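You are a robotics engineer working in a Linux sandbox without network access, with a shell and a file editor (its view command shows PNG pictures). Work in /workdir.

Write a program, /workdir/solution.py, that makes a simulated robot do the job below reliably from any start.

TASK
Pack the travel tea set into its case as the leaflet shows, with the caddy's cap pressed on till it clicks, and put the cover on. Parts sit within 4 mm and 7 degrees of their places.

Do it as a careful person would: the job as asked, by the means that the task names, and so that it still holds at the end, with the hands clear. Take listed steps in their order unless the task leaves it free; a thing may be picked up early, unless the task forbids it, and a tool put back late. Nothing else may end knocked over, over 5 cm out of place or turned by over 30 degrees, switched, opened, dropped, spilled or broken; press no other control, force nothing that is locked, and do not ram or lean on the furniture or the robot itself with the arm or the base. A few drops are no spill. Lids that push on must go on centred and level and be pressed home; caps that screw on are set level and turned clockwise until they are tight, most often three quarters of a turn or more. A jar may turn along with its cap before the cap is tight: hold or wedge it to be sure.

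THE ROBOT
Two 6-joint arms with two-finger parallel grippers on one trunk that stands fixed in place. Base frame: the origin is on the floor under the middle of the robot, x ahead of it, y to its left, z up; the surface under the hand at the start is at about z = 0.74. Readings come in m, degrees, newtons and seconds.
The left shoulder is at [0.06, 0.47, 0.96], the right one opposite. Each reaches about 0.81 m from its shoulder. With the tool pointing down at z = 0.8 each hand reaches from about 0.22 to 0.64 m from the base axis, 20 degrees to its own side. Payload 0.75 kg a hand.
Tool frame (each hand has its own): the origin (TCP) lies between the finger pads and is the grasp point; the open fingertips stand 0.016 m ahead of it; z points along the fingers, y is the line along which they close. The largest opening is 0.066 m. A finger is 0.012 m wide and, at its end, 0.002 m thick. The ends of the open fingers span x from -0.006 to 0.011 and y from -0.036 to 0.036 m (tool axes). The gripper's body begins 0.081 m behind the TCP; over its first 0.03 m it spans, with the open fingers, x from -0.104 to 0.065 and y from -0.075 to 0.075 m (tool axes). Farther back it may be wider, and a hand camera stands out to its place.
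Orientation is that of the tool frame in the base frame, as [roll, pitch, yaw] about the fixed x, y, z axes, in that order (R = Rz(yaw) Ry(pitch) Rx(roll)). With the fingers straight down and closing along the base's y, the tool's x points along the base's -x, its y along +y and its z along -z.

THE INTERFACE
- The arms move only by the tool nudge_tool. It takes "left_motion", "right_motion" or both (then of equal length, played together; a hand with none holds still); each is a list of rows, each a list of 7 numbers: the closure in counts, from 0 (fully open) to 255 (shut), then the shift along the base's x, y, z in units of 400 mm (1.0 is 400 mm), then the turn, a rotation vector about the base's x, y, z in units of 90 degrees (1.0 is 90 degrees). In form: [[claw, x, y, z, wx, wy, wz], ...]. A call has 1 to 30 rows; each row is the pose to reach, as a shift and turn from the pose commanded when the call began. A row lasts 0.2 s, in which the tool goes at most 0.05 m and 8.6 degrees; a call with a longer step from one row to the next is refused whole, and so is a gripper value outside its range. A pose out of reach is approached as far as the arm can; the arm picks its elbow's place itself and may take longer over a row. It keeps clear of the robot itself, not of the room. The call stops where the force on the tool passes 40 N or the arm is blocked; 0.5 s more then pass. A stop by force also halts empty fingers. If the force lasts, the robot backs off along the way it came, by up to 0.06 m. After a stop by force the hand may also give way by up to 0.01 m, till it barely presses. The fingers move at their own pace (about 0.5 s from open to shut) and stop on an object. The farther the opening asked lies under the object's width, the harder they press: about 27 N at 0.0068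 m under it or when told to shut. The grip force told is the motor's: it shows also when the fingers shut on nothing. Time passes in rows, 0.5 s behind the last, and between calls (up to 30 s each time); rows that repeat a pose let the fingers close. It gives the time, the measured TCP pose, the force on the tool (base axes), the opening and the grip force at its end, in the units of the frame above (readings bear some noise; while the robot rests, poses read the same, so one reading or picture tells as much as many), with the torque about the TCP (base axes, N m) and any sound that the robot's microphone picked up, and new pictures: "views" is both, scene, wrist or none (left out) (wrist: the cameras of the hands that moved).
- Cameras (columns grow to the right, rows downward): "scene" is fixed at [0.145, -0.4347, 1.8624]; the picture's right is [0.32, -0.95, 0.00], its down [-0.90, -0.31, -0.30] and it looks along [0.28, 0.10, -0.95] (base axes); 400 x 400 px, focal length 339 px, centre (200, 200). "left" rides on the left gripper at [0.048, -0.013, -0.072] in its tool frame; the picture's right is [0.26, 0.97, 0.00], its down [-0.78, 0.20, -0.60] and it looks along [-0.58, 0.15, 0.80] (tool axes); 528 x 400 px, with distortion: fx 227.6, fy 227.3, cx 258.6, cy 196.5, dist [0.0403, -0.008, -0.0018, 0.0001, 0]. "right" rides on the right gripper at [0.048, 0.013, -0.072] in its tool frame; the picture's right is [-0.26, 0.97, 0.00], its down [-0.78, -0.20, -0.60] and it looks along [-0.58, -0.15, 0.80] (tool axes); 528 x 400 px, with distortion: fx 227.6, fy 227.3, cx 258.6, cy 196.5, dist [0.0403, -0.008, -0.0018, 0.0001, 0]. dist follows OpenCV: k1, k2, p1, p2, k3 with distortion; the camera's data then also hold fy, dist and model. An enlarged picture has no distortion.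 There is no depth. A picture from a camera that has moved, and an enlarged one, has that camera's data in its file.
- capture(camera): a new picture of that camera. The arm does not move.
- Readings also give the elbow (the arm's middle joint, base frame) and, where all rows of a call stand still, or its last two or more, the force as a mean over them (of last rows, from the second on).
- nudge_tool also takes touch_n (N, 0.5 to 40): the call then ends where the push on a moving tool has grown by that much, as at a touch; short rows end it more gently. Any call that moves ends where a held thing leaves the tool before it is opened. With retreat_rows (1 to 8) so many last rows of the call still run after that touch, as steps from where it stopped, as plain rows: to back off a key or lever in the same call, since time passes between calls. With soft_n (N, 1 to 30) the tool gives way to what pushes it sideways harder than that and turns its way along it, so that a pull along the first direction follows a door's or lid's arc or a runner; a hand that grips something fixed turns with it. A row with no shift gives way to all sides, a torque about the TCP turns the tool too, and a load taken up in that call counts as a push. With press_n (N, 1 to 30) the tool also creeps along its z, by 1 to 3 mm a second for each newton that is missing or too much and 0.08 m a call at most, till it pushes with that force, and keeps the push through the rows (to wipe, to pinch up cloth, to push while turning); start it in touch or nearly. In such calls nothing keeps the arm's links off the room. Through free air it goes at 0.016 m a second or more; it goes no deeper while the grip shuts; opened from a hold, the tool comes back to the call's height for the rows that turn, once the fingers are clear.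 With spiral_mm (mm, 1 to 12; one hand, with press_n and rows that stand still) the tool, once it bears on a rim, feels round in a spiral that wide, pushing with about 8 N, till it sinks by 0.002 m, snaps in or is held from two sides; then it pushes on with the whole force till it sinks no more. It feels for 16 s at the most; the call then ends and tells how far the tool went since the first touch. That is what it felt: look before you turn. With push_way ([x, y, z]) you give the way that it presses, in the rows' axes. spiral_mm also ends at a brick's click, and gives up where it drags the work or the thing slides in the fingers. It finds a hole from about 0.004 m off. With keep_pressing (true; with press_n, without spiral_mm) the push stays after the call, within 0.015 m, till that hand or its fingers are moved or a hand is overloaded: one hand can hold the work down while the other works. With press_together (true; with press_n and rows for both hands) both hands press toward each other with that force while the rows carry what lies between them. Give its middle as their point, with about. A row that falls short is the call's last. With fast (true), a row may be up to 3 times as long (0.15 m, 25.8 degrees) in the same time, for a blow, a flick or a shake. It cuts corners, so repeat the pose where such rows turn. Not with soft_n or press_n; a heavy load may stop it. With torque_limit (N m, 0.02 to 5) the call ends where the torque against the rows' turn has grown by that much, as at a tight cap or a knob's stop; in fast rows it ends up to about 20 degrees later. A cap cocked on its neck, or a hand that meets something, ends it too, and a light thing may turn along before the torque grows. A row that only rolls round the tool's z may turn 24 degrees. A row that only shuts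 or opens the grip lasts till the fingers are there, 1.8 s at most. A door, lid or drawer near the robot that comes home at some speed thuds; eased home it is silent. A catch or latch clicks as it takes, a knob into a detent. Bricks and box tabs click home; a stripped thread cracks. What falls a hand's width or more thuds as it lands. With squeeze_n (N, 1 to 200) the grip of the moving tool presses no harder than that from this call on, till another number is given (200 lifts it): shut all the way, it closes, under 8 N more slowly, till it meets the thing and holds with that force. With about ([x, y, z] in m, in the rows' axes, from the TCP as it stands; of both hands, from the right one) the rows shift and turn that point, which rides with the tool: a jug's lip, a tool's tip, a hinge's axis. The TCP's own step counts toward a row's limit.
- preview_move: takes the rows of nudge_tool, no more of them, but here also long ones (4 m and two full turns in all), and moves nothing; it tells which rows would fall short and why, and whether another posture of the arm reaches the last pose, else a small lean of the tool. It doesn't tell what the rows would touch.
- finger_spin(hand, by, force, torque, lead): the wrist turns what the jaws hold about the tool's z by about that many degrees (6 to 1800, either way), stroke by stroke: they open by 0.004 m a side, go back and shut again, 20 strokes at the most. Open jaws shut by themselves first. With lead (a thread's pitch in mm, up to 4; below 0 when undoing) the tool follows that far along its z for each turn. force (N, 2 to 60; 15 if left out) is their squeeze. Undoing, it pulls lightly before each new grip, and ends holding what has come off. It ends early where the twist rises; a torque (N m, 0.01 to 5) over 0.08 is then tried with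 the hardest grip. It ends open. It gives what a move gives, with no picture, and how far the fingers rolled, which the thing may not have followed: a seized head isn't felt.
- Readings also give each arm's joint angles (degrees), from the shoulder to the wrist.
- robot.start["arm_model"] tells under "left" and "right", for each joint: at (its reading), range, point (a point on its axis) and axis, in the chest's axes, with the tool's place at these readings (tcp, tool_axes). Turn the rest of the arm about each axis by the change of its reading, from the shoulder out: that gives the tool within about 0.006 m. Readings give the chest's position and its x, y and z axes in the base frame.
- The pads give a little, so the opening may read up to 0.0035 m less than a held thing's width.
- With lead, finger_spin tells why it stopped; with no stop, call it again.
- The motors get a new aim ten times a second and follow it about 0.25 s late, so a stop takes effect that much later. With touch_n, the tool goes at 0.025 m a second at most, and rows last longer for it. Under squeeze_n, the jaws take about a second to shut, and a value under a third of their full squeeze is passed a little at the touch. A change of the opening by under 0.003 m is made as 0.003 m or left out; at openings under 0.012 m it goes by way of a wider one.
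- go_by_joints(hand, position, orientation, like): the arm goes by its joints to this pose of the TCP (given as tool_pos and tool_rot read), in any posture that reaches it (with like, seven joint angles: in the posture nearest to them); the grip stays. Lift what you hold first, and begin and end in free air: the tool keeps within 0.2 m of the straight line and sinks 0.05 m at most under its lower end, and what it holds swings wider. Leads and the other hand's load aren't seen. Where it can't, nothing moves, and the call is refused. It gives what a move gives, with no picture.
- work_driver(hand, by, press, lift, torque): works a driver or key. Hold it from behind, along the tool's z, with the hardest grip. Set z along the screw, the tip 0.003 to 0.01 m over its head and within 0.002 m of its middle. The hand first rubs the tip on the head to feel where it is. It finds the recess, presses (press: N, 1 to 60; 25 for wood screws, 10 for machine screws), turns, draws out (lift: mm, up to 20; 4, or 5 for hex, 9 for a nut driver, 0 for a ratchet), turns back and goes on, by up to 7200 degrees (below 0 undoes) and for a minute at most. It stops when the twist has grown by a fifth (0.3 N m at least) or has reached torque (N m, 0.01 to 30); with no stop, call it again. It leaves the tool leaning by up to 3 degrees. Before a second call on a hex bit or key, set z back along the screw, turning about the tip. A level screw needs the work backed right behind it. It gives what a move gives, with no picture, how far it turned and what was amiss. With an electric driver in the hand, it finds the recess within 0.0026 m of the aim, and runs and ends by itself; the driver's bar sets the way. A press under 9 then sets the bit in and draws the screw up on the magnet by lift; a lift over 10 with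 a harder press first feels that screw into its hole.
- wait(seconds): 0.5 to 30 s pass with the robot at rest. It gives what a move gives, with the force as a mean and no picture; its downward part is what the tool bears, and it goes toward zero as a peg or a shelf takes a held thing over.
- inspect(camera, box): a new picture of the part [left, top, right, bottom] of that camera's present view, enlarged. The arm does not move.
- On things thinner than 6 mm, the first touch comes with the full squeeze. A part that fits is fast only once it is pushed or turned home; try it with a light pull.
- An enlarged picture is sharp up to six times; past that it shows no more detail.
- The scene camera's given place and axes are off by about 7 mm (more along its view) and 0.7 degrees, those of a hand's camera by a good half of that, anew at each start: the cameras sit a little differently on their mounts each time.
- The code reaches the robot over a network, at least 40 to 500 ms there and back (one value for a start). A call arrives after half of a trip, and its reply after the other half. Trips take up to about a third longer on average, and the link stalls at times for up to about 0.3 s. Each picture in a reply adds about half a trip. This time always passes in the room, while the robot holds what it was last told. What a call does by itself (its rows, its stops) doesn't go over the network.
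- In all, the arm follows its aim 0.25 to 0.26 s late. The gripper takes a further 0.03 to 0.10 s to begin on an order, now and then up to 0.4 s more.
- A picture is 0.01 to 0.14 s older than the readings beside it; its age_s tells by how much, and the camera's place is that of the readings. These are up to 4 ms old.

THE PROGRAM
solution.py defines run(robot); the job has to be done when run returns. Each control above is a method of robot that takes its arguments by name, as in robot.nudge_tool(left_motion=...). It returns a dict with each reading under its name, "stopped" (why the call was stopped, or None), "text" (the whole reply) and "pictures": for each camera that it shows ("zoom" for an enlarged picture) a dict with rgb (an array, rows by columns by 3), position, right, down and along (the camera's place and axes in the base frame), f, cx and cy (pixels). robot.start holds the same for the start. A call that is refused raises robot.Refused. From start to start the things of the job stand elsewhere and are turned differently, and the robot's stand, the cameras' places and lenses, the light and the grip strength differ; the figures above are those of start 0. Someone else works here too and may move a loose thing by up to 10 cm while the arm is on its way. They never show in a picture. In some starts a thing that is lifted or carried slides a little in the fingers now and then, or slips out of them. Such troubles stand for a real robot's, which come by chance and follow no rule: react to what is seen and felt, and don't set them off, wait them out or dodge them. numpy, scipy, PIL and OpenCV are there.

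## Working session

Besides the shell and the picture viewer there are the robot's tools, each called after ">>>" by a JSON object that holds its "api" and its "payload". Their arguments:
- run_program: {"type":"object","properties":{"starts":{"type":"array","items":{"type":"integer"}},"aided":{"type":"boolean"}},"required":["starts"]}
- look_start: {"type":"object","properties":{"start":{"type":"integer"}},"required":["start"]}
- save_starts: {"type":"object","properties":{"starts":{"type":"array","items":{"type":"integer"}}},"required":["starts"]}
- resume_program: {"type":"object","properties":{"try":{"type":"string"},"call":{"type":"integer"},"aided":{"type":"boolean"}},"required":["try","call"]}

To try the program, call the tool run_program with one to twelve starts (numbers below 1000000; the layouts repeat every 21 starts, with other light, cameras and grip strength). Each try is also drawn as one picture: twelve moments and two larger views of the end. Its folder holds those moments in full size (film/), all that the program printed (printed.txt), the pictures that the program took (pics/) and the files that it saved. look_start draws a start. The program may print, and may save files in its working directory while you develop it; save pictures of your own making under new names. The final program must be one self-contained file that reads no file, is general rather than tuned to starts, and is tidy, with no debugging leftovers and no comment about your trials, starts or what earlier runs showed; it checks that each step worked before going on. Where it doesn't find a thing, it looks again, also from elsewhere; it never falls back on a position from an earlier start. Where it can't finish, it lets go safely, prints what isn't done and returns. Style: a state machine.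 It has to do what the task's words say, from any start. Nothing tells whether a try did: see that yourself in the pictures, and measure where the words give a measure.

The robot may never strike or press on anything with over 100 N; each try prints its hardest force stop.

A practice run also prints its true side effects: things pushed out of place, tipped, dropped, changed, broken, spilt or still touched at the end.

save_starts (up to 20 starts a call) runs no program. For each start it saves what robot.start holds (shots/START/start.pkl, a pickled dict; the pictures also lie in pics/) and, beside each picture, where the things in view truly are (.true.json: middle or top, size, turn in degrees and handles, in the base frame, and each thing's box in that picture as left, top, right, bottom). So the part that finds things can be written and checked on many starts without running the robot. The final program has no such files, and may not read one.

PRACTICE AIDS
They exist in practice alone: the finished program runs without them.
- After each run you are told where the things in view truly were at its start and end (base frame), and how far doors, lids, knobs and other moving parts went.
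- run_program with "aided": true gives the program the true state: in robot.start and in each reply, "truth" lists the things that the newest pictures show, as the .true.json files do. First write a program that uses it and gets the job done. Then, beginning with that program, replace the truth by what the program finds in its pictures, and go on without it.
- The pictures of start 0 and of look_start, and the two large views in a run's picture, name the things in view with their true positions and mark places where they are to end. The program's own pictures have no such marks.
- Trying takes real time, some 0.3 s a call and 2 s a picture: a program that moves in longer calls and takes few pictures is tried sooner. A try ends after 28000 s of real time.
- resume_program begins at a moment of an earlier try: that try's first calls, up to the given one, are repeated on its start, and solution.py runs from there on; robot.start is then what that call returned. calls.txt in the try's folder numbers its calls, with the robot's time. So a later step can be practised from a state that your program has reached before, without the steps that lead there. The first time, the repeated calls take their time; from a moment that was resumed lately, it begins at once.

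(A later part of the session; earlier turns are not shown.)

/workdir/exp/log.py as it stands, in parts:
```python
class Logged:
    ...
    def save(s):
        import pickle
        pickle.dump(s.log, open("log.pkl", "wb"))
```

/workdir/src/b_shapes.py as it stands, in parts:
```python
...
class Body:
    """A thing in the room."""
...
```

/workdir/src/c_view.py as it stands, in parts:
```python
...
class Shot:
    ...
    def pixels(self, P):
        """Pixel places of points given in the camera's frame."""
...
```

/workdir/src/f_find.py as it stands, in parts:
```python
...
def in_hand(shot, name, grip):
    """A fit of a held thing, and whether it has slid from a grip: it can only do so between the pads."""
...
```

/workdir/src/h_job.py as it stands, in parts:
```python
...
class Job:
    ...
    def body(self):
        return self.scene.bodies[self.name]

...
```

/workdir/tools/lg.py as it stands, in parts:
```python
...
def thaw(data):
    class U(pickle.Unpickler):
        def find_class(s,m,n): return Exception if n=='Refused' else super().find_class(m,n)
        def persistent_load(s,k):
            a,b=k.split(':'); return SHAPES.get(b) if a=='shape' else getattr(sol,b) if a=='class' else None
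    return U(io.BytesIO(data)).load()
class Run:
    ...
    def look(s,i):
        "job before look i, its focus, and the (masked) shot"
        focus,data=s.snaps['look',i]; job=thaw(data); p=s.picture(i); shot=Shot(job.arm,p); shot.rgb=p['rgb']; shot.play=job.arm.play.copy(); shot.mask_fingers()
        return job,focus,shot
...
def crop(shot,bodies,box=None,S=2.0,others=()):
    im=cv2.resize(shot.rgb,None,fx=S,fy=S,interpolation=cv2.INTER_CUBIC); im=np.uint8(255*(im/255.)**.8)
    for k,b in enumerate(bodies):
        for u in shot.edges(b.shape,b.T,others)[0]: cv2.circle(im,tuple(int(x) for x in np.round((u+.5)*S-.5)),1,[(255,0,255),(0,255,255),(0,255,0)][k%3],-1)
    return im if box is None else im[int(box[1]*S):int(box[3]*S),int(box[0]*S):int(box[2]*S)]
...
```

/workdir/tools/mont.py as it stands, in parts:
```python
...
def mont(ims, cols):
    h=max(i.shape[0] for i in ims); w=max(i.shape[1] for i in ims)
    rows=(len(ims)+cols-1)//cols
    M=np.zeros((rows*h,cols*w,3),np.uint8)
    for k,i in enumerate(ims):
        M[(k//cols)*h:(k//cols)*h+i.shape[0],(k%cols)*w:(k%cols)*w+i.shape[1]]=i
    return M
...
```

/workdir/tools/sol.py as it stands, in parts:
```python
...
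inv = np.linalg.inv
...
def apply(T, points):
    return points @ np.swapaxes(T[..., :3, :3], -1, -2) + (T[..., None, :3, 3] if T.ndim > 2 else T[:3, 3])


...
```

```bash
cd /workdir
grep -h "BLOCKED\|TEXT\|LOST\|UNSEEN" runs/018_start*/trace.txt | cut -c1-170 | head -50; sed -n '/== caddy right/,$p' runs/018_start8/trace.txt | cut -c1-170
```

```text
   BLOCKED 202 ('the arm lags too far',) ['run_', 'step', 'carry', 'lift', 'follow']
   BLOCKED 203 ('the arm lags too far',) ['run_', 'step', 'carry', 'lift', 'follow']
   look 260: 2 seen | caddy UNSEEN [ 6.8 -8.6 -0.1] tilt 1/0 | held 0.76 [ 6.3 -8.4 -2. ] tilt 3/1 grip [-2.8 -0.5  1.1 -0.2  2.7  0. ]
   look 262: 2 seen | caddy UNSEEN [ 6.8 -8.6 -0.1] tilt 1/0 | held 0.89 [ 7.  -8.4 -0.9] tilt 4/4 grip [-0.6  0.1 -0.2  0.5 -0.4  0. ]
   look 264: 2 seen | caddy UNSEEN [ 6.8 -8.6 -0.1] tilt 1/0 | held 0.86 [ 7.6 -8.1 -1.8] tilt 0/0 grip [-0.6  0.1 -0.3  0.5 -0.2 -0. ]
   TEXT 281 heard: snap
   look 324: 2 seen | infuser UNSEEN [12.  -3.5  0.9] tilt 0/0 
   look 329: 2 seen | infuser UNSEEN [22.3  2.5  7.8] tilt 65/0 
   look 343: 2 seen | pot UNSEEN [10.9 -9.8  0.4] tilt 0/0 | held 0.59 [ 11.5 -10.    0.1] tilt 0/1 grip [-0.1  0.  -0.2  0.1 -0.3 -0. ]
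   look 345: 2 seen | pot UNSEEN [10.9 -9.8  0.4] tilt 0/0 | held 0.64 [10.6 -9.6  0.6] tilt 1/0 grip [-1.3  0.3 -0.4  0.7  0.7 -0. ]
   look 365: 2 seen | infuser UNSEEN [ 12. -10.  -3.] tilt 1/0 | held 0.88 [11.4 -7.9 -0. ] tilt 2/1 grip [-1.3  0.   0.9  0.3 -1.3 -0.3]
   look 367: 2 seen | infuser UNSEEN [ 12. -10.  -3.] tilt 1/0 | held 0.92 [10.4 -7.1 -1. ] tilt 0/2 grip [-1.3  0.   0.9  0.2 -1.2 -0.3]
   look 369: 2 seen | infuser UNSEEN [ 12. -10.  -3.] tilt 1/0 | held 0.89 [13.  -7.9  0.3] tilt 0/2 grip [-1.3  0.   1.   0.3 -1.5 -0.3]
   look 390: 1 seen | case UNSEEN [ 8.9 -8.8 -0.2] tilt 0/0 yaw -1.1 | held 0.75 [ 8.2 -8.5 -0.5] tilt 1/1 yaw -1.1 grip [ 0.3 -0.3  0.6 -0.1  0.8  0.1]
   look 392: 1 seen | case UNSEEN [ 8.9 -8.8 -0.2] tilt 0/0 yaw -1.1 | held 0.75 [ 8.9 -9.2 -1.1] tilt 0/1 yaw -0.7 grip [ 0.3 -0.3  0.5 -0.1  0.4  0. ]
   look 394: 1 seen | case UNSEEN [ 8.9 -8.8 -0.2] tilt 0/0 yaw -1.1 | held 0.71 [ 8.4 -7.6 -0.6] tilt 1/0 yaw -0.9 grip [ 0.2 -0.3  0.6 -0.3  1.5  0.3]
   look 44: 5 seen | scoop UNSEEN [1.5 3.2 0.6] tilt 0/0 yaw 0.4 
   look 400: 1 seen | caddy UNSEEN [ 2.3  1.6 17.5] tilt 0/0 
   look 453: 1 seen | cap UNSEEN [12.9 67.5 66.5] tilt 0/90 
   look 468: 1 seen | cap UNSEEN [12.9 67.5 66.5] tilt 0/90 
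   look 524: 1 seen | infuser UNSEEN [-0.6  2.1 25.5] tilt 0/0 
   look 563: 2 seen | infuser UNSEEN [-0.6  2.  25.5] tilt 0/0 | held 0.87 [-1.   1.1 -0.1] tilt 1/0 grip [-2.  -0.   2.5  0.1  1.1  0.2]
   look 565: 1 seen | infuser UNSEEN [-0.6  2.  25.5] tilt 0/0 | held 0.94 [-1.5  1.3 -0.9] tilt 0/1 grip [-1.9 -0.2  2.2 -0.3  0.7  0.3]
   look 567: 2 seen | infuser UNSEEN [-0.6  2.  25.5] tilt 0/0 | held 0.91 [-0.6  1.2 -0.4] tilt 0/1 grip [-2.  -0.1  2.2 -0.1  0.8  0.3]
   look 575: 2 seen | lid UNSEEN [ 0.1  0.9 27.5] tilt 0/0 
   look 588: 1 seen | case UNSEEN [-1.4  0.1 -0.5] tilt 0/0 yaw 0.8 | held 0.77 [-1.1  1.1 -1. ] tilt 0/0 yaw 0.6 grip [-1.  -0.4  0.9 -0.8  0.4 -0.2]
   look 590: 2 seen | case UNSEEN [-1.4  0.1 -0.6] tilt 0/0 yaw 0.8 | held 0.78 [-2.5  1.6 -1.1] tilt 0/0 yaw 0.9 grip [-0.9 -0.4  0.8 -0.7  0.4 -0.2]
   look 592: 2 seen | case UNSEEN [-1.4  0.1 -0.6] tilt 0/0 yaw 0.8 | held 0.78 [-2.6  1.9 -1.8] tilt 0/0 yaw 0.9 grip [-0.9 -0.4  0.8 -0.7  0.4 -0.2]
   BLOCKED 265 ('the arm lags too far',) ['step', 'carry', 'travel', 'lift', 'follow']
   look 374: 1 seen | case UNSEEN [-6.4  1.5 -0.8] tilt 0/0 yaw 0.3 | held 0.83 [ 1.6  1.9 -1.1] tilt 0/0 grip [ 0.3  0.   0.3  0.1  0.1 -0.1]
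   look 424: 2 seen | caddy UNSEEN [-0.1  1.8  0.4] tilt 1/0 | held 0.85 [ 1.2  2.4 -0.6] tilt 1/1 grip [ 1.7  0.1  0.2 -0.  -0.5 -0.1]
   look 426: 2 seen | caddy UNSEEN [-0.1  1.8  0.4] tilt 1/0 | held 0.89 [ 1.   0.7 -5.9] tilt 1/0 grip [ 1.7  0.1  0.1 -0.  -0.6 -0.1]
   look 428: 2 seen | caddy UNSEEN [-0.1  1.8  0.4] tilt 1/0 | held 0.88 [-0.3  0.2 -6.7] tilt 0/0 grip [ 1.7  0.1  0.1  0.1 -0.6 -0.1]
   TEXT 442 heard: snap
   BLOCKED 461 ('the arm lags too far',) ['run_', 'step', 'carry', 'lift', 'follow']
   BLOCKED 462 ('the arm lags too far',) ['run_', 'step', 'carry', 'lift', 'follow']
   look 302: 2 seen | case UNSEEN [ 0.8  2.8 -0.5] tilt 0/0 yaw -0.1 | held 0.74 [2.9 0.7 2.4] tilt 13/0 grip [  5.6  -0.5  -3.3  -0.6 -13.    0.3]
   BLOCKED 302 ('out of reach',) ['step', 'set_down', 'straight', 'straight', 'follow']
   look 304: 2 seen | case UNSEEN [ 0.8  2.8 -0.5] tilt 0/0 yaw -0.1 | held 0.71 [4.2 1.8 1.7] tilt 13/0 grip [  5.5  -0.6  -3.1  -0.7 -12.6   0.4]
   BLOCKED 304 ('out of reach',) ['step', 'set_down', 'straight', 'straight', 'follow']
   look 306: 2 seen | case UNSEEN [ 0.7  2.8 -0.5] tilt 0/0 yaw -0.1 | held 0.69 [2.3 1.2 2.4] tilt 13/0 grip [  5.6  -0.6  -3.3  -0.8 -12.8   0.4]
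   BLOCKED 306 ('out of reach',) ['step', 'set_down', 'straight', 'straight', 'follow']
   look 342: 2 seen | case UNSEEN [ 1.5 -1.6 -0.4] tilt 0/0 yaw -0.0 | held 0.66 [ 0.4 -2.  -1.1] tilt 0/1 grip [-0.2  0.3  1.8  1.   0.2 -0. ]
   look 400: 1 seen | caddy UNSEEN [7.6 2.9 8.4] tilt 0/19 
   look 441: 2 seen | caddy UNSEEN [6.4 4.2 8.4] tilt 0/19 | held 0.84 [ 0.4 -0.4 -0.2] tilt 1/1 grip [-0.2 -0.1  0.8  0.1  0.4  0. ]
   look 443: 2 seen | caddy UNSEEN [6.4 4.2 8.4] tilt 0/19 | held 0.86 [-0.2  0.2 -0.4] tilt 0/1 grip [-0.2 -0.1  0.8  0.2  0.4 -0. ]
   look 445: 2 seen | caddy UNSEEN [6.4 4.2 8.4] tilt 0/19 | held 0.86 [-0.3 -0.1 -0.3] tilt 0/0 grip [-0.2 -0.1  0.8 -0.2  0.3  0. ]
   look 453: 1 seen | cap UNSEEN [-67.3 -31.1  68.4] tilt 0/144 
   look 470: 1 seen | cap UNSEEN [-67.3 -31.1  68.4] tilt 0/144 
   look 563: 2 seen | infuser UNSEEN [-1.3 -0.3  0. ] tilt 1/0 | held 0.93 [-1.5 -0.6 -1.5] tilt 1/0 grip [-3.9 -0.3  1.9 -0.   0.4  0.1]
== caddy right cost 0.0 tilt 0/0 seat t=796 cpu=53 wall=494
   look 381: 4 seen | caddy 0.84 [-0.8 -2.3  0.4] tilt 0/0 
   look 383: 4 seen | caddy 0.82 [-1.4 -2.1  0.4] tilt 0/0 
386 carry w=43.6 f=[3.4 5.3 4.8]
   look 389: 2 seen | case 0.84 [ 0.5 -1.1 -0.5] tilt 0/0 yaw 0.1 | held 0.77 [ 0.  -2.  -0.1] tilt 0/0 grip [-0.7  0.4 -5.5  0.5  0.1 -0.2]
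   look 391: 2 seen | case 0.81 [ 0.2 -0.8 -0.5] tilt 0/0 yaw -0.1 | held 0.75 [-0.8 -0.9  1.1] tilt 1/1 grip [-1.   0.2 -5.3  1.   0.5 -0.2]
   look 393: 2 seen | case 0.85 [ 0.1 -1.  -0.5] tilt 0/0 yaw 0.3 | held 0.83 [-3.  -1.3  0.3] tilt 3/1 grip [-1.   0.3 -5.   3.1 -2.  -0.2]
      miss [ 0.9 -0.3  3.1] f [-2.6 -1.4  5.3]
397 release w=43.6 f=[-4.  -2.6  6.2]
   look 400: 1 seen | caddy UNSEEN [7.6 2.9 8.4] tilt 0/19 
== cap left cost 0.3 tilt 0/0 [0.31, -0.015, 0.74] t=852 cpu=56 wall=526
   look 407: 4 seen | cap 0.92 [-2.2 -0.  -1. ] tilt 0/0 
   look 409: 3 seen | cap 0.84 [-2.7 -0.3 -1. ] tilt 0/0 
412 carry w=44.4 f=[-3.9  3.2  3.4]
   look 415: 3 seen  | held 0.93 [-2.4  0.7 -0. ] tilt 0/0 grip [-1.2 -0.1  1.9  0.1  0.6  0. ]
   look 417: 2 seen  | held 0.87 [-2.3  0.8  0.2] tilt 0/0 grip [-1.2 -0.1  2.   0.   0.6  0. ]
      miss [ 0.2 -0.9  2.3] f [-4.3  8.5  2.6]
422 release w=44.4 f=[-4.8 10.4  2.2]
   look 425: 3 seen | cap 0.96 [-2.6  0.  -0. ] tilt 0/0 
== cap right cost 0.2 tilt 0/0 seat t=901 cpu=58 wall=552
   look 433: 3 seen | cap 0.99 [-2.4 -1.3 -0. ] tilt 0/0 
   look 435: 2 seen | cap 0.98 [-2.5 -1.6 -0.1] tilt 0/0 
438 carry w=44.0 f=[5.5 7.4 5.5]
   look 441: 2 seen | caddy UNSEEN [6.4 4.2 8.4] tilt 0/19 | held 0.84 [ 0.4 -0.4 -0.2] tilt 1/1 grip [-0.2 -0.1  0.8  0.1  0.4  0. ]
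   look 443: 2 seen | caddy UNSEEN [6.4 4.2 8.4] tilt 0/19 | held 0.86 [-0.2  0.2 -0.4] tilt 0/1 grip [-0.2 -0.1  0.8  0.2  0.4 -0. ]
   look 445: 2 seen | caddy UNSEEN [6.4 4.2 8.4] tilt 0/19 | held 0.86 [-0.3 -0.1 -0.3] tilt 0/0 grip [-0.2 -0.1  0.8 -0.2  0.3  0. ]
      miss [ 0.1 -0.2  0.6] f [1.9 1.2 3.4]
      miss [ 0.1 -0.2  0.6] f [2.7 1.1 3.2]
450 release w=44.0 f=[2.5 0.8 3.8]
   look 453: 1 seen | cap UNSEEN [-67.3 -31.1  68.4] tilt 0/144 
453 press w=58.1 f=[-0.9 -0.3 -6. ]
      miss [-0.6 -0.  -0.3] f [-0.5 -0.4 -5.3]
   look 470: 1 seen | cap UNSEEN [-67.3 -31.1  68.4] tilt 0/144 
== infuser left cost 0.6 tilt 18/18 [0.31, -0.015, 0.74] t=986 cpu=59 wall=597
   look 477: 3 seen | infuser 0.69 [-1.   0.6 -0.1] tilt 0/0 
   look 479: 3 seen | infuser 0.71 [-1.9  0.   0. ] tilt 0/0 
482 carry w=52.6 f=[-7.   6.4  1.4]
   look 485: 3 seen  | held 0.67 [-1.2  0.6  0.7] tilt 1/0 grip [-0.6  0.2 -0.6  0.4  0.1 -0.1]
   look 487: 3 seen  | held 0.67 [-2.3  1.  -0.1] tilt 1/1 grip [-0.7  0.  -0.4 -0.1  0.  -0.1]
      miss [ 0.3 -0.1  0. ] f [-2.8  6.9  4.9]
489 release w=52.6 f=[-1.5  6.6  5.3]
   look 492: 3 seen | infuser 0.76 [-1.4 -0.   0.5] tilt 0/0 
== infuser right cost 0.7 tilt 18/18 seat t=1031 cpu=61 wall=621
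   look 500: 3 seen | infuser 0.70 [-1.2 -2.1  0.4] tilt 0/0 
   look 502: 2 seen | infuser 0.70 [-1.8 -2.6  0.4] tilt 0/0 
505 carry w=52.6 f=[-3.7 -8.6  2.1]
   look 508: 4 seen | pot 0.82 [-0.7 -0.4 -0.3] tilt 1/0 | held 0.53 [-0.  -0.8 -1.8] tilt 0/1 grip [ 0.  -0.  -0.1 -0.2  0.1  0.1]
   look 510: 4 seen | pot 0.93 [-0.5 -0.6 -0.8] tilt 1/0 | held 0.57 [ 0.1 -1.2 -2. ] tilt 0/0 grip [ 0.  -0.  -0.1 -0.2  0.1  0.1]
   look 512: 3 seen | pot 0.82 [-1.2 -0.  -0.9] tilt 1/0 | held 0.55 [ 1.  -0.3  0.9] tilt 0/0 grip [ 0.  -0.  -0.1 -0.2  0.1  0.1]
      miss [0.6 0.2 2. ] f [2.2 0.3 3.4]
      miss [0.2 0.2 0.3] f [3.7 3.8 2.7]
      miss [0.2 0.9 2.7] f [2.  2.  3.5]
      miss [0.1 1.3 2.4] f [2.4 2.2 3.3]
518 release w=52.6 f=[3.  2.7 3.2]
   look 521: 2 seen | infuser 0.79 [-1.4 -0.2  0. ] tilt 1/0 
== lid left cost 0.0 tilt 0/0 [0.325, -0.015, 0.74] t=1092 cpu=63 wall=655
   look 528: 2 seen | lid 0.65 [-3.9  2.6  0.6] tilt 0/0 
== lid left cost 0.0 tilt 0/0 [0.325, -0.015, 0.74] t=1110 cpu=64 wall=663
   look 532: 2 seen | lid 0.88 [-2.6  2.1  0.5] tilt 0/0 
   look 534: 2 seen | lid 0.89 [-2.5  1.9  0.5] tilt 0/0 
537 carry w=14.3 f=[-6.   2.3  2.3]
   look 540: 3 seen  | held 0.95 [-3.1  0.7  1.5] tilt 1/0 grip [-0.3  0.3  1.9  0.9  0.2 -0.1]
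   look 542: 3 seen  | held 0.97 [-2.3  0.3 -0.1] tilt 1/1 grip [ 0.8 -0.1  1.5  0.3 -0.7 -0.2]
      miss [ 0.9 -0.4  0.4] f [ 1.1 -0.7  2.7]
544 release w=14.3 f=[-1.6  3.8  4.1]
   look 547: 3 seen | lid 0.97 [-1.8 -0.8  0.2] tilt 0/0 
== lid right cost 0.6 tilt 18/18 seat t=1142 cpu=64 wall=680
   look 555: 3 seen | lid 0.99 [-1.2 -1.  -0.1] tilt 0/0 
   look 557: 2 seen | lid 0.97 [-1.2 -1.5 -0.3] tilt 0/0 
560 carry w=14.1 f=[-2.9 -4.9  2.8]
   look 563: 2 seen | infuser UNSEEN [-1.3 -0.3  0. ] tilt 1/0 | held 0.93 [-1.5 -0.6 -1.5] tilt 1/0 grip [-3.9 -0.3  1.9 -0.   0.4  0.1]
   look 565: 2 seen | infuser UNSEEN [-1.3 -0.3  0. ] tilt 1/0 | held 0.91 [-2.6 -0.5 -1.7] tilt 0/0 grip [-3.9 -0.3  1.9 -0.1  0.5  0.1]
   look 567: 2 seen | infuser UNSEEN [-1.3 -0.3  0. ] tilt 1/0 | held 0.92 [-2.5 -0.8 -1.2] tilt 0/0 grip [-4.  -0.3  1.9 -0.1  0.7  0.1]
      miss [ 0.3 -0.3  0.6] f [2.9 2.  3.2]
569 release w=14.1 f=[3.8 1.6 3.2]
   look 572: 2 seen | lid 0.90 [-0.3  0.  -1.9] tilt 1/0 
== cover right cost 0.0 tilt 0/0 seat t=1194 cpu=65 wall=707
   look 576: 1 seen | cover 0.97 [ 0.5  0.8 -0.9] tilt 0/0 yaw 0.4 
   look 578: 1 seen | cover 0.96 [ 0.6  0.7 -0.9] tilt 0/0 yaw 0.4 
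581 carry w=15.6 f=[ 3.6 -1.1  5.7]
   look 586: 1 seen | case UNSEEN [-0.8 -0.1 -0.4] tilt 0/0 yaw 0.1 | held 0.78 [-2.2 -0.7 -0.4] tilt 1/0 yaw 0.3 grip [-0.3 -0.5  0.3 -0.3  1.1  0.1]
   look 588: 1 seen | case UNSEEN [-0.8 -0.1 -0.4] tilt 0/0 yaw 0.1 | held 0.78 [-2.6 -0.5 -1.1] tilt 0/0 yaw 0.8 grip [-0.  -0.5  0.3 -0.3  0.8  0. ]
   look 590: 2 seen | case UNSEEN [-0.8 -0.1 -0.4] tilt 0/0 yaw 0.1 | held 0.82 [-1.8 -0.6 -1.9] tilt 1/1 yaw 0.5 grip [-1.2 -0.4 -0.2 -1.   1.5  0.4]
      miss [-0.1  0.2 -0. ] f [-0.5  0.7  0.5]
      miss [-0.2  0.4  0.2] f [2.7 2.9 0.5]
      miss [-0.4  0.3  5.3] f [3.  2.3 6.2]
595 release w=15.6 f=[3.4 2.6 6.4]
   look 598: 2 seen | cover 0.88 [-1.1  0.6 -1.1] tilt 1/1 yaw -0.2 
598 finish w=27.7 f=[-0.1 -0.5 -6.1]
Not done: []
END calls=601 t=1253 cpu=67 wall=746 {'scoop': 1.5, 'green cup': 1, 'blue cup': 1.5, 'white cup': 1, 'black cup': 1.5, 'pot': 1.5, 'pitcher': 1.5, 'caddy': 1.5, 'cap': 1.
```

```bash
cd /workdir/tools; cat > w1.py <<'E'
# in-hand overlays, one per part
from lg import *
R=Run(sys.argv[1]); ims=[]; seen=set()
for k in R.snaps:
    if k[0]!='look': continue
    job=thaw(R.snaps[k][1])
    if job.grip is None or job.name in seen or job.name not in sys.argv[2:]: continue
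    seen.add(job.name); job,focus,shot=R.look(k[1]); f,sl=in_hand(shot,job.name,job.grasped)
    c=shot.pixels(apply(inv(shot.camera)@f.T,job.body.shape.middle)); x,y=np.clip(c,[100,100],[428,300]).astype(int)
    print(job.name,k[1],round(f.support,2),f.count,sl)
    ims.append(crop(shot,[Body('',job.body.shape,f.T)],(x-100,max(y-110,0),x+100,max(y-110,0)+200),2.6))
save('../out/m1.png',mont(ims,3))
E
python w1.py 018_start8 "green cup" "white cup" pot pitcher caddy infuser
```

```text
green cup 101 0.69 68 False
white cup 177 0.64 67 False
pot 260 0.85 68 False
pitcher 315 0.64 71 False
caddy 365 0.87 75 False
infuser 485 0.67 85 False
```

View /workdir/out/m1.png

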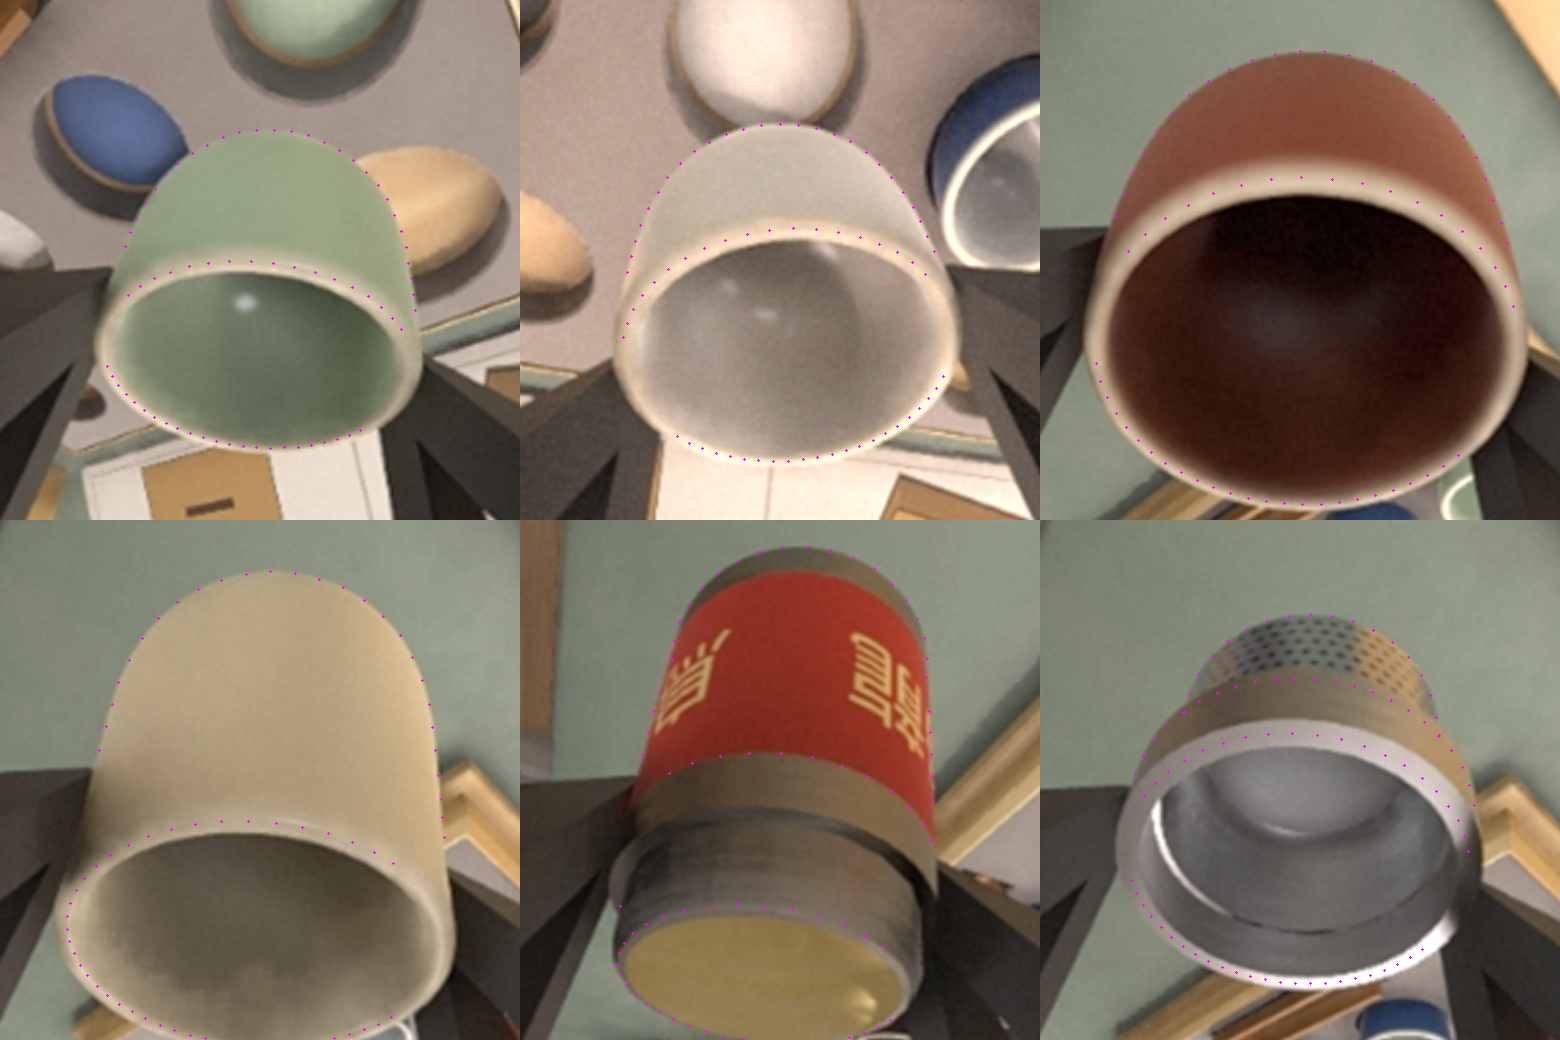

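```bash
cd /workdir; wc -l src/*.py; ls tools runs | head -100
```

```text
  150 src/a_core.py
  243 src/b_shapes.py
  228 src/c_view.py
   69 src/d_map.py
  144 src/e_arm.py
  246 src/f_find.py
  194 src/g_plan.py
  246 src/h_job.py
 1520 total
runs:
002_start1
004_start0
005_start14
006_start14
007_start14
007_start8
008_start18
008_start6
008_start8
009_start6
010_start21
010_start22
010_start23
010_start24
010_start25
010_start26
010_start27
010_start28
010_start29
010_start30
010_start31
011_start21
012_start21
013_start21
014_start21
015_start32
015_start33
015_start35
015_start37
015_start40
016_start8
017_start8
018_start2
018_start4
018_start6
018_start7
018_start8
018_start9

tools:
cal1.py
cal2.py
cal3.py
d1.py
d2.py
d3.py
dev.py
ed.py
fr1.py
fr2.py
fr3.py
fr4.py
fr5.py
fr6.py
geo0.py
kin0.py
lg.py
mon.sh
mont.py
p1.py
p2.py
prof1.py
prof2.py
show.py
sol.py
t1.py
t2.py
t3.py
t4.py
t5.py
t6.py
t7.py
t8.py
truth.py
v1.py
v2.py
v3.py
v4.py
v5.py
v6.py
v7.py
v8.py
vis0.py
w1.py
```

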